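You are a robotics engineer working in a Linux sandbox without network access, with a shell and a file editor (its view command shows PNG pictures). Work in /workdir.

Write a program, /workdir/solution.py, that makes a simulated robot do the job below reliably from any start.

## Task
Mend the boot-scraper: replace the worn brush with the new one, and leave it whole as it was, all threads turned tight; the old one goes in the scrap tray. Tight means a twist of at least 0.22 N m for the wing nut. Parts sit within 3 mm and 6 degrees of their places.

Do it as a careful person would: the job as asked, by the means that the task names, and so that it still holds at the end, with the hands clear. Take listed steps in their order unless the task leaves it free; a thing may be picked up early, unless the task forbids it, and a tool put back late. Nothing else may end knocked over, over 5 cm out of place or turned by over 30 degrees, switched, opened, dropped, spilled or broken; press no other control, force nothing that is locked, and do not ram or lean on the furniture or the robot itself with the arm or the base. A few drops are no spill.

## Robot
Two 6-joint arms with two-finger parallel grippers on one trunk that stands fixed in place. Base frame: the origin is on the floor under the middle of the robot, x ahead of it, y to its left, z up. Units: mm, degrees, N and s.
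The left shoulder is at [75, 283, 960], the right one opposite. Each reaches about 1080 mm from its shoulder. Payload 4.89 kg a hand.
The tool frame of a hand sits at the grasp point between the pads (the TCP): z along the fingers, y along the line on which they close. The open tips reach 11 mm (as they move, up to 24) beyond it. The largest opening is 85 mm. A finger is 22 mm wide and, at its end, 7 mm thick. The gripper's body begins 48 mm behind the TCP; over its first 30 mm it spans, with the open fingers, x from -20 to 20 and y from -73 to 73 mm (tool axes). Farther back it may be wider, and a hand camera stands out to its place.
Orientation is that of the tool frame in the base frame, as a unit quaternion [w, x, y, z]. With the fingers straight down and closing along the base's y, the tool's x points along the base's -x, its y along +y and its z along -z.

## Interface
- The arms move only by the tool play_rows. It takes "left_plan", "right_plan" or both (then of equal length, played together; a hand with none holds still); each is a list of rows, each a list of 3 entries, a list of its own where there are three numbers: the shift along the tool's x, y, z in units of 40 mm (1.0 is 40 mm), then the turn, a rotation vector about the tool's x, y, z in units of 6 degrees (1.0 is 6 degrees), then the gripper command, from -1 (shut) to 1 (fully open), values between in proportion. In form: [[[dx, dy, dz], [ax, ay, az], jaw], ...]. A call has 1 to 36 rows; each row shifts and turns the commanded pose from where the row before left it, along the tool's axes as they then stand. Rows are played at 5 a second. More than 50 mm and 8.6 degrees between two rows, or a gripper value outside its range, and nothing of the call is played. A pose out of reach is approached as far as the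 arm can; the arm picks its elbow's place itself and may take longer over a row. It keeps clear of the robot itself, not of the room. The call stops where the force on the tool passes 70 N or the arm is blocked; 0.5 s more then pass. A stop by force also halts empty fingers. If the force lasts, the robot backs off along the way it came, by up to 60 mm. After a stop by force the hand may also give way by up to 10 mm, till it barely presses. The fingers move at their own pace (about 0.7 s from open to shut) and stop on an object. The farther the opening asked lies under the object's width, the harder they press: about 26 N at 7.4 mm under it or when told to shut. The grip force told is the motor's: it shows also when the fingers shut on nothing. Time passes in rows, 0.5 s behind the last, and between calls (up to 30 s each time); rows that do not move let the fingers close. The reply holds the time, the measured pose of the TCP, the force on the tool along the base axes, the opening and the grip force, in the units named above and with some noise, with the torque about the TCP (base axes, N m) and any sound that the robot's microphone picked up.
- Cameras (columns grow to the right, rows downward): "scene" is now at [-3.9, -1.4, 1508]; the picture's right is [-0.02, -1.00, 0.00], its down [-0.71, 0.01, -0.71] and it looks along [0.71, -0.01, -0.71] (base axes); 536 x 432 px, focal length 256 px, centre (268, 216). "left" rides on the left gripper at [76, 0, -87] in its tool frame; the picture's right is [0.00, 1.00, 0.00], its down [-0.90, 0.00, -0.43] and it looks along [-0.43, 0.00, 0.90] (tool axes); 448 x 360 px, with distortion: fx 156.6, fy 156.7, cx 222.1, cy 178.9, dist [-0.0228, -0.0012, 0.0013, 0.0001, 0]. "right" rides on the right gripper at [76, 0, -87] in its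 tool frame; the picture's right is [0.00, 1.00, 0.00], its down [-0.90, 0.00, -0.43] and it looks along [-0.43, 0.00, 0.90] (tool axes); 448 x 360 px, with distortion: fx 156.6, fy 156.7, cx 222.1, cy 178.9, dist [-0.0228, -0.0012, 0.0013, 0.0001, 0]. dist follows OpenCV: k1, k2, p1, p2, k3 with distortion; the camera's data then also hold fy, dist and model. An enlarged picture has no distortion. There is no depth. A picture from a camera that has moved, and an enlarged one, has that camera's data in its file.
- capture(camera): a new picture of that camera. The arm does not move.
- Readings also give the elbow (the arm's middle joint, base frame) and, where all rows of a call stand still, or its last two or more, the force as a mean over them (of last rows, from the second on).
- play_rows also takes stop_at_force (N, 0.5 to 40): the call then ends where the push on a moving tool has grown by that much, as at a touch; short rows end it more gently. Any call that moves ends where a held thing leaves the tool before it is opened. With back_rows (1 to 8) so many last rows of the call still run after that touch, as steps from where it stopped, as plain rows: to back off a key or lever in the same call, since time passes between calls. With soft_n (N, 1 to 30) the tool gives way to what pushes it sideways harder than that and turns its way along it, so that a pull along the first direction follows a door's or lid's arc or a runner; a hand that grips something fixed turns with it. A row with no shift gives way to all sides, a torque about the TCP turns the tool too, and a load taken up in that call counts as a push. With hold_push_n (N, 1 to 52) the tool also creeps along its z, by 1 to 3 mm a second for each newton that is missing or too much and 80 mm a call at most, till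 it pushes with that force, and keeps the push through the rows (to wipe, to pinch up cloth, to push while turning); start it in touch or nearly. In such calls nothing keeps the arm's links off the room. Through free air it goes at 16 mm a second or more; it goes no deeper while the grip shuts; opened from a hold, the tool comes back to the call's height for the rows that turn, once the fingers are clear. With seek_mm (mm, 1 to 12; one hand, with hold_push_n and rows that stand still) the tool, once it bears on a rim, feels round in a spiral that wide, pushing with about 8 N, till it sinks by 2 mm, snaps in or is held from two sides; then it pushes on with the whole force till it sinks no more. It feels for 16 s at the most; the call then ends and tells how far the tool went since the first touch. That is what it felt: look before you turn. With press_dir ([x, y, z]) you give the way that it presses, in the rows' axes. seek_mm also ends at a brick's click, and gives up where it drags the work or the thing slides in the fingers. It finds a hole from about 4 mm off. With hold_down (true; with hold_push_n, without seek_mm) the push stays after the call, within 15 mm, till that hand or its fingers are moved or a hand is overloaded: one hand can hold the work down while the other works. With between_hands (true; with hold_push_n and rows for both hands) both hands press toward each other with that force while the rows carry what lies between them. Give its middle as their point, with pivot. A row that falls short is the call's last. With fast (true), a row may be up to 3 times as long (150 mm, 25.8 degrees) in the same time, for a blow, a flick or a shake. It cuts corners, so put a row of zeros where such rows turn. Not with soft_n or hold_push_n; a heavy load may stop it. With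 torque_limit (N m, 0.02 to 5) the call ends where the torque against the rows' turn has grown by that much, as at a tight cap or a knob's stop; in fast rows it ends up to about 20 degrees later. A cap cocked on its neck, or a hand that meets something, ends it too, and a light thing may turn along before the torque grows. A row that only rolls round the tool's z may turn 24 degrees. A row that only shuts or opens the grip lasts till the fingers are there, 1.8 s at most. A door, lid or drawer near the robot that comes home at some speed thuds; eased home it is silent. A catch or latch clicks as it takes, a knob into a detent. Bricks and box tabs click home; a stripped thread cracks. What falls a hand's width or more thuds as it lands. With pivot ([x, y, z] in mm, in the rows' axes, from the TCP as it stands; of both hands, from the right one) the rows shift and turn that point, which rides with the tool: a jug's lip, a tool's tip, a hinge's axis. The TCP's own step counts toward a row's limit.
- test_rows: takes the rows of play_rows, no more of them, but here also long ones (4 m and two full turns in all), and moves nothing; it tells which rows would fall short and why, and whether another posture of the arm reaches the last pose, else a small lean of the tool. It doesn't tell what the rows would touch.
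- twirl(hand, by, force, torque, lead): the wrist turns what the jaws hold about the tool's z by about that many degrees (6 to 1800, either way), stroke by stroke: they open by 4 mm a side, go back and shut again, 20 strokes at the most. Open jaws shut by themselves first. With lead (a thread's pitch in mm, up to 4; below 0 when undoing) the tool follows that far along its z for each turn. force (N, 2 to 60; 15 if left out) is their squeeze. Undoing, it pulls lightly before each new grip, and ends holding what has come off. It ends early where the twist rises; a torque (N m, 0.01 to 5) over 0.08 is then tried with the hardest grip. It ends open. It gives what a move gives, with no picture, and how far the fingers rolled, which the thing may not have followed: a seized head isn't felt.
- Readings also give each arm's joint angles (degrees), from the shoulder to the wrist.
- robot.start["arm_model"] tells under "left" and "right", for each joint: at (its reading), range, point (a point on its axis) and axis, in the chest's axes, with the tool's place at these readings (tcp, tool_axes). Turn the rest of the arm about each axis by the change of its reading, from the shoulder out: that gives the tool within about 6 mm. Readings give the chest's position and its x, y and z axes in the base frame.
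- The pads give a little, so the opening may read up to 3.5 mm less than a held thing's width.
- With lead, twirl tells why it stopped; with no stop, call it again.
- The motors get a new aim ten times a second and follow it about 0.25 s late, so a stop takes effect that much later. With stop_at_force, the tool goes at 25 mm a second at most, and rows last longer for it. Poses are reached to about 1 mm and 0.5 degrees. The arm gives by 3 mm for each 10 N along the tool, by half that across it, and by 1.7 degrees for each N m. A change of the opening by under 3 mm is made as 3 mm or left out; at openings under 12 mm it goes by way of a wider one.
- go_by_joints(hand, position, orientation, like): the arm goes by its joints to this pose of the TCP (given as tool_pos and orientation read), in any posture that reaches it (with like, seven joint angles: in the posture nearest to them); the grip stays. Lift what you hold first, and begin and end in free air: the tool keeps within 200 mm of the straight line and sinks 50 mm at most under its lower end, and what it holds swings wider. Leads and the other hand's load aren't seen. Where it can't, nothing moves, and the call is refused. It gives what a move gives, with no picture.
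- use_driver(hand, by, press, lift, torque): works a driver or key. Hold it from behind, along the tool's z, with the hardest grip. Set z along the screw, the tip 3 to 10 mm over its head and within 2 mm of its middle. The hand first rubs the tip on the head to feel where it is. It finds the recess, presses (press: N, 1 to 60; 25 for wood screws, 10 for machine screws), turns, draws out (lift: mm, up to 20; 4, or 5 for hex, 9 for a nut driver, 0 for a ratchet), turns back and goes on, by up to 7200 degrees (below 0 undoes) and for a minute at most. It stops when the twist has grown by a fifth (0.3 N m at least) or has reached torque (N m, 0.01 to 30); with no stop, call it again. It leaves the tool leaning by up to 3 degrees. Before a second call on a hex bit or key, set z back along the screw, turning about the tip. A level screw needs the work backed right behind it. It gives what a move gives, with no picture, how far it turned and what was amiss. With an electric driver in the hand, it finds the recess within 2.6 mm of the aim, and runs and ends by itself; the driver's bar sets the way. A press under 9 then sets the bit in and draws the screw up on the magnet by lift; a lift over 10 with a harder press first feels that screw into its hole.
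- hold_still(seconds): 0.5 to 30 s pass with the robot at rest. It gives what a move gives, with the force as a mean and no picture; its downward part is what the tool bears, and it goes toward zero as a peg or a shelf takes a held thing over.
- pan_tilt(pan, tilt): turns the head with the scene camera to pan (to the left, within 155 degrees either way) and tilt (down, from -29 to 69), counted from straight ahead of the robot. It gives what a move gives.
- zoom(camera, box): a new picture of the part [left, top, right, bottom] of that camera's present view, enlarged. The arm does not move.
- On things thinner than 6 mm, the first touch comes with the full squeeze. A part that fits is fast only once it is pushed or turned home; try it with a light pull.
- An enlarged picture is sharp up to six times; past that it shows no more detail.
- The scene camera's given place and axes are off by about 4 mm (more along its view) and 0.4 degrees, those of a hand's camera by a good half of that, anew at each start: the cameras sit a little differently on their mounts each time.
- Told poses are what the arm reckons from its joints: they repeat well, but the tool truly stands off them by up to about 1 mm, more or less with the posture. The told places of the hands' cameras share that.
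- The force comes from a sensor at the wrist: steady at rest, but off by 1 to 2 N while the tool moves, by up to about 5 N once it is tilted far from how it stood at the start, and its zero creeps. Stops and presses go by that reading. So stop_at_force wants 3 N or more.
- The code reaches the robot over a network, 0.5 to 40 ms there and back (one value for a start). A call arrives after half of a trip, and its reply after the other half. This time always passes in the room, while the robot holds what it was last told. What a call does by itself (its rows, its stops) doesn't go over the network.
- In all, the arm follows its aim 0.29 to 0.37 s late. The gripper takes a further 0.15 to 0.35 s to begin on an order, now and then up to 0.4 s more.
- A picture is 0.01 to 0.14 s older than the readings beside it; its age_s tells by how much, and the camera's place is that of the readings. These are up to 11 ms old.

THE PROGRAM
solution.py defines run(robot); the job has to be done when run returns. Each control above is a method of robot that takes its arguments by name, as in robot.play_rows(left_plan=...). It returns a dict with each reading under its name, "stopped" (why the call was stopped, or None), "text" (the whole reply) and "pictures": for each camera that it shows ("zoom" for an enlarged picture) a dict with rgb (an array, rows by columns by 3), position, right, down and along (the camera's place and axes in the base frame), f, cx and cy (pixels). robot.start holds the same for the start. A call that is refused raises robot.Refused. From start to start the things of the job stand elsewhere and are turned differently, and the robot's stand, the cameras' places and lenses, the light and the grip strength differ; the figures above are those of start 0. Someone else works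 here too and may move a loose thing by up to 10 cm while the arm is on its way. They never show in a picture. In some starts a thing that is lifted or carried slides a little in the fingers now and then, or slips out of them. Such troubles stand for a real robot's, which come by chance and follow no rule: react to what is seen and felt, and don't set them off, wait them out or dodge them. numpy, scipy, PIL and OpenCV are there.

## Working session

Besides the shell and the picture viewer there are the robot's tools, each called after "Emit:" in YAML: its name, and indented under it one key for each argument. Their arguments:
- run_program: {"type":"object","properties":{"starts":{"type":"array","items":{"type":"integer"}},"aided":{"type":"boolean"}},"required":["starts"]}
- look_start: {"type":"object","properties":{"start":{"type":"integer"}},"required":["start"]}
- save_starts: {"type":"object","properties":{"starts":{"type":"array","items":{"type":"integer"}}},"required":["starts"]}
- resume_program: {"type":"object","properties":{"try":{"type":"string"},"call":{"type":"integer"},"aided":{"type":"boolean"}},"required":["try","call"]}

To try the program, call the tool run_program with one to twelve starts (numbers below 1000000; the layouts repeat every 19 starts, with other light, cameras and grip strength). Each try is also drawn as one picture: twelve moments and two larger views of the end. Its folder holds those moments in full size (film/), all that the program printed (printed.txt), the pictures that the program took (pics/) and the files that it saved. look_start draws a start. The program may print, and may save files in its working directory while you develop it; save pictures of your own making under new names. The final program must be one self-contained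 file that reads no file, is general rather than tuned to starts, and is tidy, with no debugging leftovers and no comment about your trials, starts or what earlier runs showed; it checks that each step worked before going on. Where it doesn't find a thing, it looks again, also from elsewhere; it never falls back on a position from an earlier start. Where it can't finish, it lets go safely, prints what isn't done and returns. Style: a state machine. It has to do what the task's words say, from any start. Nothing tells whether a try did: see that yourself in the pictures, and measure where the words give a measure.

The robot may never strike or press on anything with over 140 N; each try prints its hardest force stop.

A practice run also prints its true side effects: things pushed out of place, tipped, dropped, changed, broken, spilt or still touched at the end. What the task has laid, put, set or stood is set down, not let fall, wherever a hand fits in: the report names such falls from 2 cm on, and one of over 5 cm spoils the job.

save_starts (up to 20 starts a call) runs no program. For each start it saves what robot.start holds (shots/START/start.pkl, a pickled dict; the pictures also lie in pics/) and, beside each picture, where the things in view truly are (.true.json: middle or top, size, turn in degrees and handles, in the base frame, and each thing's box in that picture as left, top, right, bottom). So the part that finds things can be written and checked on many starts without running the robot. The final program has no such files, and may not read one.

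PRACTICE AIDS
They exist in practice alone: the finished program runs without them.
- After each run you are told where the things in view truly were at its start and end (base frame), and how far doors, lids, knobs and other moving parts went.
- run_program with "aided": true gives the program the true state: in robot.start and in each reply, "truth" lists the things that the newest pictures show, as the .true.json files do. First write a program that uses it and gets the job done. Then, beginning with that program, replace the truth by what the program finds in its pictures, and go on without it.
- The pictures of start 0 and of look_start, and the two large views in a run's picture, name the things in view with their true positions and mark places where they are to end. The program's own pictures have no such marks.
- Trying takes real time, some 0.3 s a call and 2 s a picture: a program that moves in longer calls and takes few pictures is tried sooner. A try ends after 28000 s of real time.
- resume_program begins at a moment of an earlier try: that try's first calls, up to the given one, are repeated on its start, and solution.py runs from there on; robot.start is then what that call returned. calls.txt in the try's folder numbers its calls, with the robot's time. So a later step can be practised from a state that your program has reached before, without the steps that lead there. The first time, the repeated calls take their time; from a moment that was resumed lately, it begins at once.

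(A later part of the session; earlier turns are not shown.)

```bash
cd /workdir && cat src/c_view.py src/d_colour.py src/dl_locate.py
```

```text
# ---------------------------------------------------------------- pictures

class View:
    """A picture with its camera. `mount` corrects the camera's told pose, in the camera's axes."""

    def __init__(self, picture, bench, mount=None, blockers=()):
        self.rgb = np.asarray(picture["rgb"], np.float32)
        self.told = np.eye(4)
        axes = np.array([picture["right"], picture["down"], picture["along"]], float).T
        self.told[:3, :3] = Rotation.from_matrix(axes).as_matrix()
        self.told[:3, 3] = np.subtract(picture["position"], (0, 0, bench))
        self.mount = np.zeros(6) if mount is None else mount
        self.focal = np.array([picture["f"], picture.get("fy") or picture["f"]], float)
        self.centre = np.array([picture["cx"], picture["cy"]], float) - 0.5
        self.dist = picture.get("dist")
        self.size = np.array(self.rgb.shape[1::-1])
        self.blockers = list(blockers)
        self.smooth = cv2.GaussianBlur(np.sqrt(self.rgb + 8), (0, 0), 0.8)

    def camera(self, mount=None):
        return self.told @ nudge(self.mount if mount is None else mount)

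    def eye(self):
        return self.camera()[:3, 3]

    def pixels(self, points, mount=None):
        local = apply(inverse(self.camera(mount)), points)
        flat = local[..., :2] / np.maximum(local[..., 2:], 1.0)
        if self.dist is not None:
            k1, k2, p1, p2, k3 = self.dist
            x, y = flat[..., 0].clip(-2.5, 2.5), flat[..., 1].clip(-2.5, 2.5)
            r2 = np.minimum(x * x + y * y, 6.0)
            gain = 1 + r2 * (k1 + r2 * (k2 + r2 * k3))
            flat = np.stack([x * gain + 2 * p1 * x * y + p2 * (r2 + 2 * x * x),
                             y * gain + 2 * p2 * x * y + p1 * (r2 + 2 * y * y)], -1)
        return flat * self.focal + self.centre

    def sees(self, points, margin=4):
        """Which points lie in the picture and behind none of the blockers."""
        pixels = self.pixels(points)
        inside = ((pixels > margin) & (pixels < self.size - 1 - margin)).all(-1)
        return inside & ~hidden(points, self.eye(), self.blockers)

    def scale(self, point):
        """Pixels per mm at a point."""
        return self.focal[0] / max(apply(inverse(self.camera()), point)[2], 1.0)

    def box_round(self, points, margin):
        """The zoom box that shows the points with a margin (mm) round them."""
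        pixels = self.pixels(points).clip(0, self.size)
        low, high = pixels.min(0), pixels.max(0)
        span = high - low + 2 * margin * self.scale(np.mean(points, axis=0))
        half = self.size * np.clip((span / self.size).max(), 1 / 6, 1) / 2
        middle = np.clip((low + high) / 2, half, self.size - half)
        return [int(round(value)) for value in (*(middle - half), *(middle + half))]


def sample(image, pixels, border=cv2.BORDER_REPLICATE):
    """The image's values at an array of pixels."""
    flat = pixels.reshape(-1, 2).astype(np.float32)
    padded = np.vstack([flat, np.zeros((-len(flat) % 512, 2), np.float32)]).reshape(-1, 512, 2)
    values = cv2.remap(image, padded, None, cv2.INTER_LINEAR, borderMode=border)
    return values.reshape(-1, *image.shape[2:])[:len(flat)].reshape(pixels.shape[:-1] + image.shape[2:])


# ---------------------------------------------------------------- measuring by edges

def visible_edges(shape, at, view):
    """The shape's edge samples that the view shows, with their normals in the picture."""
    points, tangents, surfaces = shape.edges[:, :3], shape.edges[:, 3:6], shape.edges[:, 6:]
    eye = apply(inverse(at), view.eye())
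    across = np.cross(eye - points, tangents)
    outline = np.abs((across * surfaces).sum(1)) > 0.99 * np.linalg.norm(across, axis=1)
    along = view.pixels(apply(at, points + 0.1 * tangents)) - view.pixels(apply(at, points))
    length = np.linalg.norm(along, axis=1)
    keep = (outline | ~surfaces.any(1)) & (length > 0.03 * view.scale(at[:3, 3]))
    keep &= ~hidden(points, eye, shape.solids) & view.sees(apply(at, points))
    along = along[keep] / length[keep, None]
    return points[keep], np.stack([-along[:, 1], along[:, 0]], 1)


def nearest_edges(view, pixels, normals, reach):
    """For each pixel the offset of the likeliest edge along its normal, and how clear that is (0 to 1)."""
    offsets = np.arange(-np.ceil(reach) - 1, np.ceil(reach) + 1.01, 0.5)
    tangents = np.stack([normals[:, 1], -normals[:, 0]], 1)
    line = pixels[:, None] + offsets[:, None] * normals[:, None]
    colours = sum(sample(view.smooth, line + side * tangents[:, None]) for side in (-1.2, 0, 1.2)) / 3
    contrast = np.linalg.norm(colours[:, 2:] - colours[:, :-2], axis=2)
    offsets, left, middle, right = offsets[2:-2], contrast[:, :-2], contrast[:, 1:-1], contrast[:, 2:]
    clearness = (middle ** 2 / (middle ** 2 + 0.5 ** 2)) * ((middle >= left) & (middle > right))
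    merit = clearness * np.sqrt(middle) * np.exp(-1.5 * (offsets / reach) ** 2)
    pick = np.arange(len(pixels)), merit.argmax(1)
    bend = np.minimum(left[pick] - 2 * middle[pick] + right[pick], -1e-6)
    between = np.clip(0.5 * (left[pick] - right[pick]) / bend, -0.5, 0.5)
    return offsets[pick[1]] + 0.5 * between, clearness[pick]


def fit_edges(shape, start, views, spread, axes=None, reaches=(2.0, 1.2, 0.8, 0.5, 0.4), mount_spread=()):
    """Moves the shape until its edges lie on those in the views.

    `spread` tells how far it may stray from `start` along and about the `axes` (a pose; by default
    the base's axes at the shape); `reaches` are the search widths (mm) of the passes. With
    `mount_spread`, the views' shared mount correction is fitted as well.
    Returns the pose and the share of the edges that were matched.
    """
    axes = pose(start[:3, 3]) if axes is None else axes
    local = inverse(axes) @ start
    spreads = np.concatenate([spread, mount_spread]).clip(1e-4)
    state = np.concatenate([np.zeros(6), views[0].mount])[:len(spreads)]
    matched = 0.0
    for reach in reaches:
        at, found = axes @ nudge(state) @ local, []
        for view in views:
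            points, normals = visible_edges(shape, at, view)
            if len(points) >= 12:
                pixels, width = view.pixels(apply(at, points)), max(reach * view.scale(at[:3, 3]), 1.6)
                offsets, clearness = nearest_edges(view, pixels, normals, width)
                found.append((view, points, normals, pixels + offsets[:, None] * normals, clearness, width))
        if not found:
            return start, 0.0

        def misses(values):
            trial, mount = axes @ nudge(values) @ local, values[6:] if len(mount_spread) else None
            return np.concatenate([((view.pixels(apply(trial, points), mount) - goals) * normals).sum(1) / width
                                   for view, points, normals, goals, _, width in found])

        clearness = np.concatenate([entry[4] for entry in found])
        miss = misses(state)
        slopes = np.stack([(misses(state + 0.01 * unit) - miss) / 0.01 for unit in np.eye(len(state))], 1)
        step = np.zeros(len(state))
        for cut in (1.0, 0.7, 0.5, 0.4, 0.3, 0.3):
            weights = clearness / (1 + ((miss + slopes @ step) / cut) ** 2) ** 2
            step = -np.linalg.solve(slopes.T @ (slopes * weights[:, None]) + np.diag(spreads ** -2.0),
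                                    slopes.T @ (weights * miss) + state / spreads ** 2)
        state += step
        if len(mount_spread):
            views[0].mount[:] = state[6:]
        matched = float(np.mean(clearness * (np.abs(miss + slopes @ step) < 0.6)))
    return axes @ nudge(state) @ local, matched


def search_edges(shape, start, view, ranges, axes=None):
    """The pose with most edge contrast on a grid round `start`; `ranges` are the grid's half widths."""
    axes = pose(start[:3, 3]) if axes is None else axes
    step = max(shape.spacing / 2, max(ranges[:3]) / 18)
    turn_step = np.degrees(1.5 * step / np.linalg.norm(shape.corners, axis=1).max())
    grids = [np.linspace(-half, half, 2 * int(np.ceil(half / size)) + 1)
             for half, size in zip(ranges, [step] * 3 + [turn_step] * 3)]
    shifts = np.array(list(itertools.product(*grids[:3]))) @ axes[:3, :3].T
    turned = [axes @ pose(turn=turn) @ inverse(axes) @ start for turn in itertools.product(*grids[3:])]
    dx, dy = (cv2.Sobel(view.smooth, cv2.CV_32F, *order, scale=0.125) for order in ((1, 0), (0, 1)))
    tensor = np.stack([(dx * dx).sum(2), (dx * dy).sum(2), (dy * dy).sum(2)], 2)
    tensor /= tensor[..., :1] + tensor[..., 2:] + 0.2
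    tensor = cv2.GaussianBlur(tensor, (0, 0), max(0.35 * step * view.scale(start[:3, 3]), 0.5))
    scores = np.zeros((len(turned), len(shifts)))
    for row, at in zip(scores, turned):
        points, normals = visible_edges(shape, at, view)
        if len(points) >= 12:
            every = max(1, len(points) // 90)
            points, (nx, ny) = points[::every], normals[::every].T
            values = sample(tensor, view.pixels(apply(at, points) + shifts[:, None]), cv2.BORDER_CONSTANT)
            across = values[..., 0] * nx * nx + 2 * values[..., 1] * nx * ny + values[..., 2] * ny * ny
            row[:] = (2 * across - values[..., 0] - values[..., 2]).mean(1)
    turn, shift = np.unravel_index(scores.argmax(), scores.shape)
    return shifted(turned[turn], *shifts[shift])


def measure(shape, start, view, ranges, axes=None):
    """Searches for the shape near `start` and fits it; returns the pose and the matched share."""
    best = search_edges(shape, start, view, ranges, axes)
    step = max(shape.spacing / 2, max(ranges[:3]) / 18)
    reaches = [max(share * step, 0.4) for share in (1.4, 1.0, 0.6, 0.4, 0.3)]
    return fit_edges(shape, best, [view], np.minimum(ranges, 3.0), axes, reaches)


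# ---------------------------------------------------------------- measuring by the bristles' pattern

class Tufts:
    """The pattern of a brush's tufts, on the half that the hand's camera sees."""

    def __init__(self, view, at):
        near = np.sign(apply(inverse(at), view.eye())[0])
        self.hole = pose((near * STUD_OFFSET, 0, BOARD_THICKNESS))
        self.grid = np.stack(np.meshgrid(near * np.arange(-10.0, 75), np.arange(-21.0, 22), [41.0]), -1)[:, :, 0]
        self.known = self.pattern(view, at)

    def pattern(self, view, at):
        values = sample(view.smooth, view.pixels(apply(at, self.grid))).sum(-1)
        values -= cv2.GaussianBlur(values, (0, 0), 4)
        return values / np.sqrt(cv2.GaussianBlur(values * values, (0, 0), 4) + 0.1)

    def pitched(self, view, at, reach):
        """The brush tipped about its near hole until the pattern matches, and how well it does."""
        trials = [at @ self.hole @ pose(turn=(0, pitch, 0)) @ inverse(self.hole)
                  for pitch in np.linspace(-reach, reach, 121)]
        scores = [np.mean(self.known * self.pattern(view, trial)) for trial in trials]
        return trials[int(np.argmax(scores))], max(scores)


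# ---------------------------------------------------------------- finding by colours

# Log red over green, log blue over green and log brightness, each against the bench: middles, spreads.
COLOURS = {
    "bench": ((0.0, 0.0, -0.1), (0.09, 0.11, 0.45)),
    "wood": ((0.47, -0.24, 0.05), (0.12, 0.12, 0.38)),
    "gold": ((0.48, -0.66, -0.5), (0.15, 0.24, 0.6)),
    "brown": ((0.66, -0.3, -0.85), (0.14, 0.16, 0.35)),
    "red": ((1.05, 0.1, -1.0), (0.25, 0.2, 0.6)),
    "grey": ((0.33, 0.12, -0.5), (0.08, 0.1, 0.4)),
    "dark": ((0.22, 0.1, -1.35), (0.15, 0.15, 0.6)),
    "white": ((0.2, 0.14, 0.5), (0.13, 0.13, 0.4)),
}
UNSEEN = 0.25


def colour_odds(view, blur, bench_pixels):
    """How well each pixel fits each colour (0 to 1). The green of the bench sets the white balance."""
    logs = np.log(cv2.GaussianBlur(view.rgb, (0, 0), max(0.6, blur)) + 6)
    tones = np.stack([logs[..., 0] - logs[..., 1], logs[..., 2] - logs[..., 1], logs[..., 1]], -1)
    found = sample(tones, bench_pixels)
    green = found[(found[:, 0] < -0.03) & (found[:, 1] < -0.03) & (found[:, 2] > 3.7)]
    tones -= np.median(green, axis=0) if len(green) > 20 else (-0.2, -0.2, 4.7)
    return {name: np.exp(-0.5 * (((tones - mean) / spread) ** 2).sum(-1)).astype(np.float32)
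            for name, (mean, spread) in COLOURS.items()}


class Plan:
    """A view laid out as a map of the bench round a place, with each cell's likely colour."""

    def __init__(self, view, middle, halves, cell):
        self.view, self.cell = view, cell
        lines = [centre + np.arange(-half, half + 1e-6, cell) for centre, half in zip(middle, halves)]
        self.grid = np.stack(np.meshgrid(*lines, [0.0], indexing="ij"), -1)[:, :, 0]
        self.layers = {}
        odds = colour_odds(view, 0.3 * cell * view.scale((*middle, 0)), view.pixels(self.grid[self.seen(0.0)]))
        self.shares = {colour: value / (sum(odds.values()) + 0.004) for colour, value in odds.items()}

    def seen(self, height):
        return self.view.sees((self.grid + (0, 0, height)).reshape(-1, 3), 1).reshape(self.grid.shape[:2])

    def layer(self, colour, height):
        """How likely each cell is to show the colour, at a height."""
        if (colour, height) not in self.layers:
            values = sample(self.shares[colour], self.view.pixels(self.grid + (0, 0, height)))
            self.layers[colour, height] = np.where(self.seen(height), values, UNSEEN).astype(np.float32)
        return self.layers[colour, height]

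    def find(self, shape, yaws):
        """The upright pose at which the shape's patches show their colours best, and how well (0 to 1)."""
        eye = self.view.eye() - self.grid.mean((0, 1))
        reach = int(max(np.linalg.norm(points[:, :2], axis=1).max() for _, points in shape.patches) / self.cell) + 1
        best = (None, 0.0)
        for yaw in yaws:
            turn, logs = upright((0, 0, 0), yaw), []
            for colour, points in shape.patches:
                shown = points[~hidden(points + (0, 0, 0.2), apply(turn.T, eye), shape.solids)]
                shown = points if colour != "bench" and len(shown) < 4 else shown
                if len(shown):
                    kernel = np.zeros((2 * reach + 1, 2 * reach + 1), np.float32)
                    cells = np.rint(apply(turn, shown)[:, :2] / self.cell).astype(int) + reach
                    np.add.at(kernel, tuple(cells.T), 1 / len(shown))
                    mean = cv2.filter2D(self.layer(colour, points[0, 2]), -1, kernel, borderType=cv2.BORDER_CONSTANT)
                    logs.append(np.log(mean.clip(0.02)))
            scores = np.exp(np.mean(logs, axis=0))
            peak = np.unravel_index(scores.argmax(), scores.shape)
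            if scores[peak] > best[1]:
                best = (upright(self.grid[peak], yaw), float(scores[peak]))
        return best

    def rooms(self):
        bare = ndimage.median_filter(self.layer("bench", 0.0), 3) > 0.4
        return ndimage.distance_transform_edt(np.pad(bare, 1))[1:-1, 1:-1] * self.cell

    def room(self, points):
        """How far the points are from the nearest thing that is not bare bench."""
        cells = np.rint((points[..., :2] - self.grid[0, 0, :2]) / self.cell).astype(int)
        return self.rooms[tuple(np.moveaxis(cells.clip(0, np.subtract(self.rooms.shape, 1)), -1, 0))]


# ---------------------------------------------------------------- finding a part that lies anyhow

class Relief:
    """How high the known things, given as shapes with their poses, stand over the bench."""

    CORNER, CELL, CELLS = np.array([200.0, -1000.0]), 2.0, (600, 1000)

    def __init__(self, known, swell=1):
        self.known = known
        self.heights = np.zeros(self.CELLS, np.float32)
        for hull in sorted((apply(at, hull) for shape, at in known for hull in shape.hulls), key=lambda h: h[:, 2].max()):
            outline = np.rint((hull[:, :2] - self.CORNER) / self.CELL).astype(np.int32)[:, ::-1]
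            cv2.fillConvexPoly(self.heights, cv2.convexHull(outline), float(hull[:, 2].max()))
        self.heights = cv2.dilate(self.heights, np.ones((swell, swell), np.uint8))

    def cells(self, points):
        return np.rint((points[..., :2] - self.CORNER) / self.CELL).astype(int).clip(0, np.subtract(self.CELLS, 1))

    def clearance(self, points):
        """How far the points are over whatever is under them."""
        return points[..., 2] - self.heights[tuple(np.moveaxis(self.cells(points), -1, 0))]

    def highest(self, point, radius):
        (x0, y0), (x1, y1) = self.cells(point - radius), self.cells(point + radius) + 1
        return self.heights[x0:x1, y0:y1].max()


class Clues:
    """What a view tells of a missing part. For each of its solids and each pixel: toward 1 where the solid's
    colour fits better than what should show there without the part, toward -1 where it fits worse."""

    def __init__(self, view, shape, relief):
        self.view = view
        pixels = np.stack(np.meshgrid(*(np.arange(0, size, 2) for size in view.size)), -1)
        ends = apply(view.camera(), 2000 * np.dstack([(pixels - view.centre) / view.focal, np.ones(pixels.shape[:2])]))
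        solids = [("dark", planes) for planes in view.blockers]
        solids += [pair for other, at in relief.known for pair in zip(other.colours, placed(other.solids, at))]
        hits = np.stack([first_hit(view.eye(), ends, planes) for _, planes in solids])
        self.depth = 2000 * hits.min(0).clip(None, 1).astype(np.float32)
        bare, scale = self.depth == 2000, view.focal[0] / view.eye()[2]
        odds = {colour: value[::2, ::2] for colour, value in colour_odds(view, 0.6 * shape.spacing * scale, pixels[bare]).items()}
        bench, green = np.zeros(bare.shape, np.uint8), ndimage.binary_opening(odds["bench"] > 0.2, iterations=2)
        if green.any():
            cv2.fillConvexPoly(bench, cv2.convexHull(cv2.findNonZero(green.astype(np.uint8))), 1)
        others = 0.02
        for colour, value in odds.items():
            due = np.array([name == colour for name, _ in solids])[hits.argmin(0)] & ~bare
            due |= bare & ((colour == "bench") | (bench == 0) & (colour not in ("gold", "red")))
            others = others + value * np.maximum(ndimage.maximum_filter(due, 2 * int(1.5 * scale) + 3), 0.1)
        self.layers = np.stack([(odds[colour] - others) / (odds[colour] + others) for colour in shape.colours])

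    def at(self, points, solids):
        """The clues for points of the part's solids."""
        columns, rows = np.moveaxis(np.rint(self.view.pixels(points) / 2).astype(int), -1, 0)
        inside = (rows >= 0) & (rows < self.depth.shape[0]) & (columns >= 0) & (columns < self.depth.shape[1])
        rows, columns = rows * inside, columns * inside
        shown = inside & (apply(inverse(self.view.camera()), points)[..., 2] < self.depth[rows, columns] + 4)
        return np.where(shown, self.layers[solids, rows, columns], -0.15)


def likeness_of(shape, turns, centres, clues, relief, count):
    """How well each pose, a turn and a place for the shape's centre, agrees with the clues and rests on something."""
    samples = shape.surface[::max(1, len(shape.surface) // count)]
    matrices = turns.as_matrix().swapaxes(1, 2)
    points, normals = (samples[:, :3] - shape.centre) @ matrices + centres[:, None], samples[:, 3:6] @ matrices
    heights = relief.clearance(points) / shape.spacing
    scores = -2.0 * (heights < -1) - 0.04 * (heights.min(1, keepdims=True) - 2).clip(0, 10)
    for clue in clues:
        sight = clue.view.eye() - centres[:, None]
        facing = ((normals * sight).sum(-1) / np.linalg.norm(sight, axis=-1)).clip(0)
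        scores += 4 * facing * clue.at(points, samples[:, 6].astype(int)) / len(clues)
    return scores.mean(1)


def likely_poses(shape, clues, relief, middle, halves, avoid=()):
    """The poses within a box that agree best with the clues, best first, each with its likeness."""
    spots = middle + RANDOM.uniform(-1, 1, (200000, 3)) * halves
    heights = relief.clearance(spots)
    spots = spots[(heights > 0) & (heights < 1.2 * shape.radius)]
    for other in avoid:
        spots = spots[np.linalg.norm(spots - other, axis=1) > 1.5 * shape.radius + 10]
    promise = np.mean([np.max([clue.at(spots, solid) for solid in range(len(shape.solids))], 0) for clue in clues], 0)
    spots = spots[np.argsort(-promise)[:1000]]
    turns = Rotation.random(6000, RANDOM)
    centres = spots[(len(spots) * RANDOM.random(6000) ** 2).astype(int)] - turns.apply(
        0.5 * (RANDOM.choice(shape.surface[:, :3], 6000) - shape.centre))
    for keep, count, step in ((400, 60, 0.3), (150, 100, 0.16), (60, 200, 0.08), (30, 400, 0.04)):
        scores = likeness_of(shape, turns, centres, clues, relief, count)
        best = np.argsort(-scores)[:keep]
        turns, centres, scores = turns[best], centres[best], scores[best]
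        for _ in range(24):
            steps = step * RANDOM.normal(size=(2, keep, 3)) * (RANDOM.random((2, keep, 3)) < 0.5)
            tried = turns * Rotation.from_rotvec(steps[0] * shape.radius / shape.girths), centres + 0.6 * shape.radius * steps[1]
            found = likeness_of(shape, *tried, clues, relief, count)
            for other in avoid:
                found[np.linalg.norm(tried[1] - other, axis=1) < shape.radius] = -np.inf
            better = (found > scores)[:, None]
            turns = Rotation.from_quat(np.where(better, tried[0].as_quat(), turns.as_quat()))
            centres, scores = np.where(better, tried[1], centres), np.maximum(found, scores)
    return [(pose(centres[i], np.degrees(turns[i].as_rotvec())) @ pose(-shape.centre), scores[i])
            for i in np.argsort(-scores)]


def fit_freely(shape, start, views):
    """Fits the edges of a shape that may lie anyhow."""
    size = shape.radius / 22
    return fit_edges(shape, start, views, [3 * size ** 0.5] * 3 + [6] * 3, pose(apply(start, shape.centre)),
                     size ** 0.7 * np.array([2.5, 2, 1.4, 1, 0.7, 0.5, 0.4]))
```

```bash
cd /workdir && cat dev/build.py dev/tail.py dev/drop.py dev/t14.py dev/lg.sh; ls runs | tail -30
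```

```text
import sys,glob,pickle,base64,re
src=''.join(open(f).read() for f in sorted(glob.glob('/workdir/src/*.py')))
a=dict(x.split('=',1) for x in sys.argv[1:] if '=' in x)
if 'final' not in sys.argv:
    body=src.split('# ---- states')[1].split('# ---- helpers')[0]
    states=re.findall(r'    def (\w+)\(self\)',body)
    res=None
    if 'resume' in a:
        d,c=a['resume'].split(':'); f=glob.glob(f'/workdir/runs/{d}*/**/dev.pkl',recursive=True)[0]
        res=base64.b64encode(pickle.load(open(f,'rb'))['snaps'][int(c)]).decode()
    src+=open('/workdir/dev/tail.py').read()+f'\nSTATES={states!r}\nRESUME={res!r}\nSTOP={a.get("stop")}\n'
    if 'extra' in a: src+=open(a['extra']).read()
open('/workdir/solution.py','w').write(src); compile(src,'s','exec'); print(len(src.split('\n')),'lines')


# ======== dev harness
import pickle, time, base64, io, traceback, os, zlib
np.set_printoptions(precision=2, suppress=True, linewidth=250)
_DEV = dict(calls=0, truth=[], pic=None, clock=0, fits=[], job=None)
import builtins
_LOG = []
def print(*a): _LOG.append(' '.join(str(x) for x in a))
def _p(at): return f"{at[:3,3]} yaw {yaw_of(at):.1f} tilt {tilt_of(at):.1f}"
class _Proxy:
    def __init__(s, r): s._r = r; s.start = r.start; s.Refused = r.Refused
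    def __getattr__(s, name):
        f = getattr(s._r, name)
        def g(**k):
            r = f(**k); _DEV['calls'] += 1
            if r.get('truth'): _DEV['truth'] = r['truth']
            if name in ('capture', 'zoom'): _DEV['pic'] = _DEV['calls']
            elif name == 'play_rows':
                h = 'left' if 'left_plan' in k else 'right'; _DEV['clock'] = r['clock']
                o = {a: b for a, b in k.items() if not a.endswith('plan')}
                tx = [l[:130] for l in r['text'].split('\n') if 'joints allow' not in l and not l.startswith(('left_', 'right_', 'chest', 'head', 'clock', 'stops so far', 'left joints', 'right joints', 'truth'))]
                q = r[h + '_orientation']; R = np.eye(4); R[:3, :3] = Rotation.from_quat(np.roll(q, -1)).as_matrix(); R = R @ DOWN
                print(f"  #{_DEV['calls']} t{r['clock']} {h[0]} n{len(k[h+'_plan'])} {o or ''} p{r[h+'_tool_pos']} y{yaw_of(R):.1f} l{tilt_of(R):.1f} F{r[h+'_ft_force']} T{r[h+'_ft_torque']} w{r[h+'_grip_width']} {tx or ''}")
            return r
        return g
_View0 = View.__init__
def _vi(s, picture, *a, **k):
    _View0(s, picture, *a, **k); s.pic = _DEV['pic']
View.__init__ = _vi
def _truth(at):
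    best = None
    for t in _DEV['truth']:
        if 'centre' in t:
            d = np.hypot(*(np.array(t['centre'][:2]) - at[:2, 3])) + abs(t['foot_top_z'][0] - 740 - at[2, 3])
            if best is None or d < best[0]: best = (d, t)
    return f"| T {best[1]['name']} {best[1]['centre'][:2]} z{best[1]['foot_top_z'][0]-740} y{best[1]['yaw']} t{best[1]['tilt']}" if best and best[0] < 40 else ''
_fit0 = fit_edges
def fit_edges(shape, start, views, spread, *a, **k):
    at, q = _fit0(shape, start, views, spread, *a, **k)
    name = shape.name
    print(f"FIT pic{views[0].pic} {name} q{q:.2f} {_p(at)} {_truth(at)}" + (f" mount {views[0].mount}" if len(views) > 1 else ''))
    v = views[0]
    _DEV['fits'].append(dict(pic=v.pic, name=name, start=start, at=at, q=q, told=v.told.copy(), mount=v.mount.copy(), blockers=v.blockers, args=_DEV.get('search')))
    return at, q
_search0 = search_edges
def search_edges(shape, start, view, ranges, axes=None):
    _DEV['search'] = (start, ranges, axes); return _search0(shape, start, view, ranges, axes)
def _named(n):
    f = globals()[n + '_shape']
    def g(*a):
        s = f(*a); s.name = n if not a else a[1]; return s
    globals()[n + '_shape'] = g
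for _n in ('nut', 'block', 'brush', 'scraper', 'tray'): _named(_n)
STUD.name = 'stud'
_pit0 = Tufts.pitched
def _pit(s, *a):
    at, q = _pit0(s, *a); print(f"FIT tufts q{q:.2f} {_p(at)}"); return at, q
Tufts.pitched = _pit
_find0 = Plan.find
def _find(s, shape, *a):
    at, q = _find0(s, shape, *a); print(f"COL pic{s.view.pic} {shape.name} q{q:.2f} {at is not None and _p(at)} {at is not None and _truth(at)}"); return at, q
Plan.find = _find
def _snapshot(job, state):
    def sp(t):
        t.tuftsd = getattr(t, 'tufts', None) and t.tufts.__dict__
        t.gripd = getattr(t, 'grip', None) and t.grip.__dict__
        return {k: v for k, v in t.__dict__.items() if k in ('at', 'measured', 'where', 'in_hand', 'parking', 'tuftsd', 'gripd')}
    things = [job.scraper, job.tray, job.worn, job.new, *job.blocks.values(), *job.nuts.values()]
    return pickle.dumps(dict(state=state.__name__, calls=_DEV['calls'], left=len(job.agenda), things=[sp(t) for t in things],
        arms=[dict(opening=a.opening, bench=a.bench, mount=a.mount.copy(), calibrated=a.calibrated, resting=a.resting, held=a.held and things.index(a.held)) if not a.held else dict(opening=a.opening, bench=a.bench, mount=a.mount.copy(), calibrated=a.calibrated, resting=a.resting, held=things.index(a.held)) for a in job.arms],
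        start=_DEV['start']))
def _slim(start):
    s = {k: v for k, v in start.items() if k not in ('truth', 'text')}
    s['pictures'] = {c: {k: (np.zeros_like(v) if k == 'rgb' else v) for k, v in p.items()} for c, p in start['pictures'].items()}
    return zlib.compress(pickle.dumps(s))
def run(robot):
    px = _Proxy(robot); snaps = {}
    if RESUME:
        sn = pickle.loads(base64.b64decode(RESUME)); now = robot.start
        _DEV['start'] = sn['start']; px.start = pickle.loads(zlib.decompress(sn['start'])); job = Job(px)
        things = [job.scraper, job.tray, job.worn, job.new, *job.blocks.values(), *job.nuts.values()]
        for t, d in zip(things, sn['things']):
            t.__dict__.update(d)
            if d.get('gripd'): t.grip = Grip(**d['gripd'])
            if d.get('tuftsd'): t.tufts = Tufts.__new__(Tufts); t.tufts.__dict__.update(d['tuftsd'])
        if 'left_tool_pos' not in now: now = robot.hold_still(seconds=0.5); sn['calls'] += 1
        for a, d in zip(job.arms, sn['arms']):
            a.mount[:] = d.pop('mount'); h = d.pop('held'); a.held = None if h is None else things[h]; a.__dict__.update(d); a.reading = now
        job.agenda = job.agenda[len(job.agenda) - sn['left']:]; _DEV['calls'] = sn['calls']; first = sn['state']
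    else:
        _DEV['start'] = _slim(robot.start); job = Job(px); first = 'survey'
    def traced(name):
        f = getattr(job, name)
        def g():
            print(f"STATE {name} call {_DEV['calls']} t{_DEV['clock']} {job.agenda[0][0].name + '>' + job.agenda[0][1] if job.agenda else ''} cpu {time.process_time():.0f}")
            snaps.setdefault(_DEV['calls'], _snapshot(job, g))
            if STOP and STOP(job, name): return None
            return f()
        g.__name__ = name; return g
    for name in STATES: setattr(job, name, traced(name))
    try: job.run(getattr(job, first))
    except Exception: print(traceback.format_exc())
    finally:
        pickle.dump(dict(fits=_DEV["fits"], snaps=snaps), open("dev.pkl", "wb")); open("log.txt", "w").write("\n".join(_LOG) + "\n")
        builtins.print("\n".join([l for l in _LOG if not l.startswith(("  #", "FIT", "COL", "STATE", "PROBE"))][-12:]))

# ---- dev: made drops. DROPS: {(part name, goal): path length}
import random
_play0 = Arm.play
_DROP = dict(path=0.0, part=None)
def _play(arm, rows, pressing=False, **options):
    job = _DEV['job']
    if arm.held is not _DROP['part']: _DROP.update(part=arm.held, path=0.0)
    key = arm.held and (arm.held.name, job.goal)
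    if key in DROPS and arm.held.where == 'hand':
        for k, row in enumerate(rows):
            step = 40 * np.linalg.norm(row[0])
            if _DROP['path'] + step >= DROPS[key]:
                share = (DROPS[key] - _DROP['path']) / step; del DROPS[key]
                held, arm.held, keep = arm.held, None, arm.opening
                arm.opening = min(85, arm.width + 22)
                part_row = [[share * v for v in row[0]], [share * v for v in row[1]], row[2]]
                batch = rows[:k] + [part_row, [[0.4 * v for v in row[0]], [0.4 * v for v in row[1]], arm.row()[2]]] + [arm.row()] * 4
                _play0(arm, batch[-36:] if len(batch) > 36 else batch)
                arm.held = held; print(f"DROP {key} at {_p(arm.tool @ held.in_hand)}")
                raise Slip(f"the {held.name} left the fingers")
            _DROP['path'] += step
    return _play0(arm, rows, pressing, **options)
Arm.play = _play
_init0 = Job.__init__
def _init(s, r):
    _init0(s, r); _DEV['job'] = s
    seed = int(abs(_DEV_seed(r)) * 10); plan_drops(random.Random(seed + SALT))
    print('DROPS', {k: round(v) for k, v in DROPS.items()})
def _DEV_seed(r): return r.start['left_tool_pos'][0] + 7 * r.start['right_tool_pos'][1]
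Job.__init__ = _init
DROPS = {}
import sys; sys.path.insert(0,'/workdir/dev')
from mock import *
TR=pickle.load(open('/workdir/dev/true018.pkl','rb'))
def setup(n,name):
    j=job_of(n)
    while j.part.name!=name:
        p=j.part
        if j.goal=='bench': p.at=j.parking_for(p,fake_plan(j,p),None)
        if j.goal=='tray': p.at=at_height(j.tray.at,4)
        p.where=j.goal; j.agenda.pop(0)
    return j
def settle(p,at):
    up=min((np.array(u,float) for u,_ in p.kind.rests),key=lambda u:-(at[:3,:3]@u)[2]); ax,an=tipping(at[:3,:3]@up,UP); c=apply(at,p.shape.centre)
    at=pose(c,ax*an)@pose(-c)@at; return shifted(at,z=-apply(at,p.shape.corners)[:,2].min())
def rescue(j,at):
    p=j.part; arm=p.arm; p.at=at; p.where='astray'; out=[]; o=j.scraper.at[:3,3]
    for k in range(4):
        t=time.process_time()
        if j.grip_for(p,p.at) is not None: return out+['OK']
        grips=makeshift_grips(p,j.relief(p),lambda tool:j.overreach(arm,tool)); plan=fake_plan(j,p,[(p.shape,p.at)]); t1=time.process_time()
        if not grips: return out+['NO GRIP']
        for i,g in enumerate(grips[:8]):
            at=j.parking_for(p,plan,g)
            if at is not None: break
        else: return out+['NO PLACE']
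        out.append('[n%d i%d w%d c%d lean %d>%d tilt %d at %s ov%d %.0f+%.0fs]'%(len(grips),i,g.width,g.cost,tilt_of(g.tool@DOWN),tilt_of(at@inverse(g.in_hand)@DOWN),tilt_of(at),(at[:2,3]-o[:2]).astype(int),j.overreach(arm,g.tool),t1-t,time.process_time()-t1))
        p.at=settle(p,at)
    return out+['LOOP']
def one(k):
    n=int(k[0].split('start')[1]); j=setup(n,k[1]); at=TR[k]
    return ' '.join(map(str,(n,k[1],'tilt %d'%tilt_of(at),(at[:3,3]-j.scraper.at[:3,3]).astype(int),*rescue(j,at))))
if __name__=='__main__':
  import multiprocessing as mp
  with mp.Pool(2) as p:
    for l in p.imap(one,list(TR)): print(l,flush=True)
  j=setup(3,'new brush'); print(rescue(j,j.new.at))
#!/bin/bash
# lg.sh run from to
f=$(ls -d /workdir/runs/$1*)/log.txt
sed -n "${2:-1},${3:-\$}p" $f | sed "s/{'stop_at_force': \([0-9.]*\)}/saf\1/; s/, /,/g; s/  */ /g; s/\[\"stopped in row \([0-9]*\)[^]]*force on the tool changed.*/STOP\1/" | cut -c1-${W:-150}
002_start0
003_start0
004_start0
005_start0
006_start0
007_start0
008_start0
009_start0
010_start0
011_start0
012_start0
013_start0
014_start0
015_start0
016_start0
017_start1
017_start2
017_start3
017_start4
017_start5
017_start6
018_start10
018_start13
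018_start14
018_start7
018_start8
018_start9
```

```bash
cd /workdir && cp -r src dev/src_v4 && python3 dev/build.py && cat dev/mock.py | head -60
```

```text
2046 lines
import sys; sys.path.insert(0,'/workdir/dev')
from common import *
class Rob:
    def __init__(s,n): s.start=pickle.load(open(f'/workdir/shots/{n}/start.pkl','rb'))
def job_of(n):
    j=Job(Rob(n)); g={t['name']:t for t in json.load(open(f'/workdir/shots/{n}/pics/000_scene.true.json'))['things']}
    X,Y=g['worn brush']['centre'][:2]; nb=g['new brush']
    j.scraper.at=pose((X,Y,0)); j.tray.at=pose((X+20,Y+300,0)); j.new.at=upright((*nb['centre'][:2],0),nb['yaw']); return j
def fake_plan(j,part,extra=()):
    rel=j.relief(part,1); rel=Relief(rel.known+list(extra),3); wish=j.usual_parking(part)[:2,3]
    p=Plan.__new__(Plan); p.cell=2.5
    lines=[c+np.arange(-h,h+1e-6,2.5) for c,h in zip(wish,(240,300))]; p.grid=np.stack(np.meshgrid(*lines,[0.0],indexing='ij'),-1)[:,:,0]
    loc=p.grid-j.scraper.at[:3,3]
    bare=(rel.clearance(p.grid)>=0)&(loc[...,0]>-190)&(np.abs(loc[...,1])<600)&~((loc[...,0]>130)&(np.abs(loc[...,1])<230))
    p.layers={('bench',0.0):bare.astype(np.float32)}; return p
def lean(g): return None if g is None else (round(yaw_of(g@DOWN)),round(tilt_of(g@DOWN)))
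if __name__=='__main__':
  for n in range(19):
    j=job_of(n); o=j.scraper.at[:3,3]; out=[n,o[:2],j.new.at[:2,3]-o[:2],round(yaw_of(j.new.at))]; t=time.process_time()
    while j.agenda:
        p=j.part
        if p.where=='seat': p.at=j.seat(p)
        g=j.grip_for(p,p.at)
        if j.goal=='bench':
            at=j.parking_for(p,fake_plan(j,p),None); out.append(at is not None and (at[:2,3]-o[:2]).astype(int)); p.at=at
        if j.goal=='tray': p.at=at_height(j.tray.at,4); out.append('tray%d'%p.arm.spare_reach(at_height(j.tray.at,115)@hand_pose(25,0,lean(g)[1])))
        if p.kind is not NUT or g is None: out.append(lean(g))
        p.where=j.goal; j.agenda.pop(0)
    print(*out,'%.1f'%(time.process_time()-t))
```

Emit:
run_program:
  starts: [3,11,12,15]
  aided: true

```text
start 3: the program ran to its end; ended at 730 s after 466 calls; force stops 0; side effects: none; picture: runs/019_start3/film.png
truly, at the start (base frame, mm): new brush middle [883.0, -195.0, 761.0], turned 176.0 degrees; side brush middle [885.0, 143.0, 805.0], turned -90.0 degrees; side brush middle [885.0, -43.0, 805.0], turned 90.0 degrees; wing nut middle [885.0, 155.0, 851.0], turned -90.0 degrees; wing nut middle [885.0, -55.0, 851.0], turned -90.0 degrees; worn brush middle [885.0, 50.0, 773.0], turned -90.0 degrees; boots scrap top [905.0, 350.0, 744.0], turned 0.0 degrees
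truly, at the end (base frame, mm): new brush middle [874.0, -349.0, 761.0], turned -88.0 degrees; side brush middle [885.0, 233.0, 775.0], turned -89.0 degrees; side brush middle [775.0, -125.0, 775.0], turned 90.0 degrees; wing nut middle [820.0, 250.0, 751.0], turned 0.0 degrees; wing nut middle [830.0, -140.0, 751.0], turned 0.0 degrees; worn brush middle [908.0, 352.0, 765.0], turned -180.0 degrees; boots scrap top [905.0, 350.0, 744.0], turned 0.0 degrees
take_anyhow: the fingers met something beside the new brush
put_on: the right hand did not get to its goal
recover: the right hand did not get to its goal
recover: the boot-scraper is not to be seen
recover: the boot-scraper is not to be seen
recover: the boot-scraper is not to be seen
recover: the boot-scraper is not to be seen
recover: the boot-scraper is not to be seen
Not done: new brush to the seat; right side brush to the seat; left side brush to the seat; left wing nut to the seat; right wing nut to the seat

start 11: the program ran to its end; ended at 1030 s after 577 calls; force stops 0; side effects: none; picture: runs/019_start11/film.png
truly, at the start (base frame, mm): new brush middle [882.0, -254.0, 761.0], turned -150.0 degrees; side brush middle [835.0, 193.0, 805.0], turned -90.0 degrees; side brush middle [835.0, 7.0, 805.0], turned 90.0 degrees; wing nut middle [835.0, 205.0, 851.0], turned -90.0 degrees; wing nut middle [835.0, -5.0, 851.0], turned -90.0 degrees; worn brush middle [835.0, 100.0, 773.0], turned -90.0 degrees; boots scrap top [855.0, 400.0, 744.0], turned 0.0 degrees; scrap tray middle [855.0, 400.0, 755.0], turned 0.0 degrees
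truly, at the end (base frame, mm): new brush middle [835.0, 97.0, 773.0], turned -89.0 degrees; side brush middle [834.0, 189.0, 805.0], turned -89.0 degrees; side brush middle [835.0, 3.0, 805.0], turned 91.0 degrees; wing nut middle [833.0, 201.0, 851.0], turned 44.0 degrees; wing nut middle [835.0, -9.0, 851.0], turned -67.0 degrees; worn brush middle [857.0, 399.0, 765.0], turned 180.0 degrees; boots scrap top [855.0, 400.0, 744.0], turned 0.0 degrees
pick_up: the left side brush is not where it was left
The left wing nut is tight: 0.45 N m.
The right wing nut is tight: 0.40 N m.
Done: the new brush is in, both wing nuts are tight and the worn brush is in the scrap tray.

start 12: the program ran to its end; ended at 1126 s after 632 calls; force stops 0; side effects: boots base was pushed out of place; picture: runs/019_start12/film.png
truly, at the start (base frame, mm): new brush middle [641.0, -440.0, 761.0], turned -147.0 degrees; side brush middle [685.0, 43.0, 805.0], turned -90.0 degrees; side brush middle [685.0, -143.0, 805.0], turned 90.0 degrees; wing nut middle [685.0, 55.0, 851.0], turned -90.0 degrees; wing nut middle [685.0, -155.0, 851.0], turned -90.0 degrees; worn brush middle [685.0, -50.0, 773.0], turned -90.0 degrees; boots scrap top [705.0, 250.0, 744.0], turned 0.0 degrees; scrap tray middle [705.0, 250.0, 755.0], turned 0.0 degrees
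truly, at the end (base frame, mm): new brush middle [690.0, -114.0, 773.0], turned 89.0 degrees; side brush middle [691.0, -21.0, 805.0], turned -91.0 degrees; side brush middle [686.0, -208.0, 805.0], turned 89.0 degrees; wing nut middle [691.0, -9.0, 851.0], turned -72.0 degrees; wing nut middle [686.0, -219.0, 851.0], turned 110.0 degrees; worn brush middle [707.0, 249.0, 765.0], turned 180.0 degrees; boots scrap top [705.0, 250.0, 744.0], turned 0.0 degrees; scrap tray middle [705.0, 250.0, 755.0], turned 0.0 degrees
lay_down: something is in the way of the right side brush
pick_up: the fingers met something beside the new brush
The left wing nut is tight: 0.44 N m.
take_anyhow: the fingers cannot get at the right wing nut
The right wing nut is tight: 0.50 N m.
Done: the new brush is in, both wing nuts are tight and the worn brush is in the scrap tray.

start 15: the program ran to its end; ended at 990 s after 547 calls; force stops 0; side effects: none; picture: runs/019_start15/film.png
truly, at the start (base frame, mm): new brush middle [821.0, -299.0, 761.0], turned 84.0 degrees; side brush middle [785.0, 93.0, 805.0], turned -90.0 degrees; side brush middle [785.0, -93.0, 805.0], turned 90.0 degrees; wing nut middle [785.0, 105.0, 851.0], turned -90.0 degrees; wing nut middle [785.0, -105.0, 851.0], turned -90.0 degrees; worn brush middle [785.0, 0.0, 773.0], turned -90.0 degrees; boots scrap top [805.0, 300.0, 744.0], turned 0.0 degrees; scrap tray middle [805.0, 300.0, 755.0], turned 0.0 degrees
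truly, at the end (base frame, mm): new brush middle [784.0, -4.0, 773.0], turned 89.0 degrees; side brush middle [784.0, 90.0, 805.0], turned -91.0 degrees; side brush middle [783.0, -97.0, 805.0], turned 89.0 degrees; wing nut middle [784.0, 102.0, 851.0], turned 112.0 degrees; wing nut middle [782.0, -108.0, 851.0], turned -71.0 degrees; worn brush middle [808.0, 301.0, 765.0], turned -179.0 degrees; boots scrap top [805.0, 300.0, 744.0], turned 0.0 degrees
The left wing nut is tight: 0.42 N m.
The right wing nut is tight: 0.47 N m.
Done: the new brush is in, both wing nuts are tight and the worn brush is in the scrap tray.
```

```bash
cd /workdir; grep -n "STATE\|^[a-z_]*:" runs/019_start3/log.txt | cut -c1-120 | tail -42
```

```text
256:STATE choose call 227 t381.6 right side brush>bench cpu 13
257:STATE lay_down call 227 t381.6 right side brush>bench cpu 13
271:STATE choose call 240 t398.5 right side brush>bench cpu 13
274:STATE find_parking call 242 t402.4 left side brush>bench cpu 13
276:STATE choose call 244 t405.9 left side brush>bench cpu 13
277:STATE pick_up call 244 t405.9 left side brush>bench cpu 13
290:STATE choose call 256 t423.9 left side brush>bench cpu 13
291:STATE lay_down call 256 t423.9 left side brush>bench cpu 13
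305:STATE choose call 269 t439.3 left side brush>bench cpu 14
306:STATE pick_up call 269 t439.3 worn brush>tray cpu 14
339:STATE choose call 289 t466.2 worn brush>tray cpu 14
340:STATE lay_down call 289 t466.2 worn brush>tray cpu 14
366:STATE choose call 302 t485.9 worn brush>tray cpu 15
368:STATE take_anyhow call 303 t489.2 new brush>seat cpu 15
374:take_anyhow: the fingers met something beside the new brush
375:STATE recover call 309 t500.0 new brush>seat cpu 17
378:STATE choose call 311 t505.7 new brush>seat cpu 17
379:STATE search call 311 t505.7 new brush>seat cpu 17
403:STATE choose call 329 t527.7 new brush>seat cpu 20
404:STATE take_anyhow call 329 t527.7 new brush>seat cpu 20
412:STATE choose call 337 t545.7 new brush>seat cpu 21
413:STATE set_right call 337 t545.7 new brush>seat cpu 21
422:STATE choose call 345 t559.9 new brush>seat cpu 21
423:STATE search call 345 t559.9 new brush>seat cpu 21
448:STATE choose call 364 t581.7 new brush>seat cpu 25
449:STATE pick_up call 364 t581.7 new brush>seat cpu 25
462:STATE choose call 376 t604.5 new brush>seat cpu 25
463:STATE put_on call 376 t604.5 new brush>seat cpu 25
468:put_on: the right hand did not get to its goal
469:STATE recover call 380 t612.1 new brush>seat cpu 25
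477:recover: the right hand did not get to its goal
478:STATE recover call 383 t614.6 new brush>seat cpu 25
499:recover: the boot-scraper is not to be seen
500:STATE recover call 400 t636.6 new brush>seat cpu 27
519:recover: the boot-scraper is not to be seen
520:STATE recover call 415 t655.3 new brush>seat cpu 29
539:recover: the boot-scraper is not to be seen
540:STATE recover call 430 t673.8 new brush>seat cpu 31
559:recover: the boot-scraper is not to be seen
560:STATE recover call 445 t692.3 new brush>seat cpu 32
579:recover: the boot-scraper is not to be seen
580:STATE give_up call 460 t710.7 new brush>seat cpu 34
```

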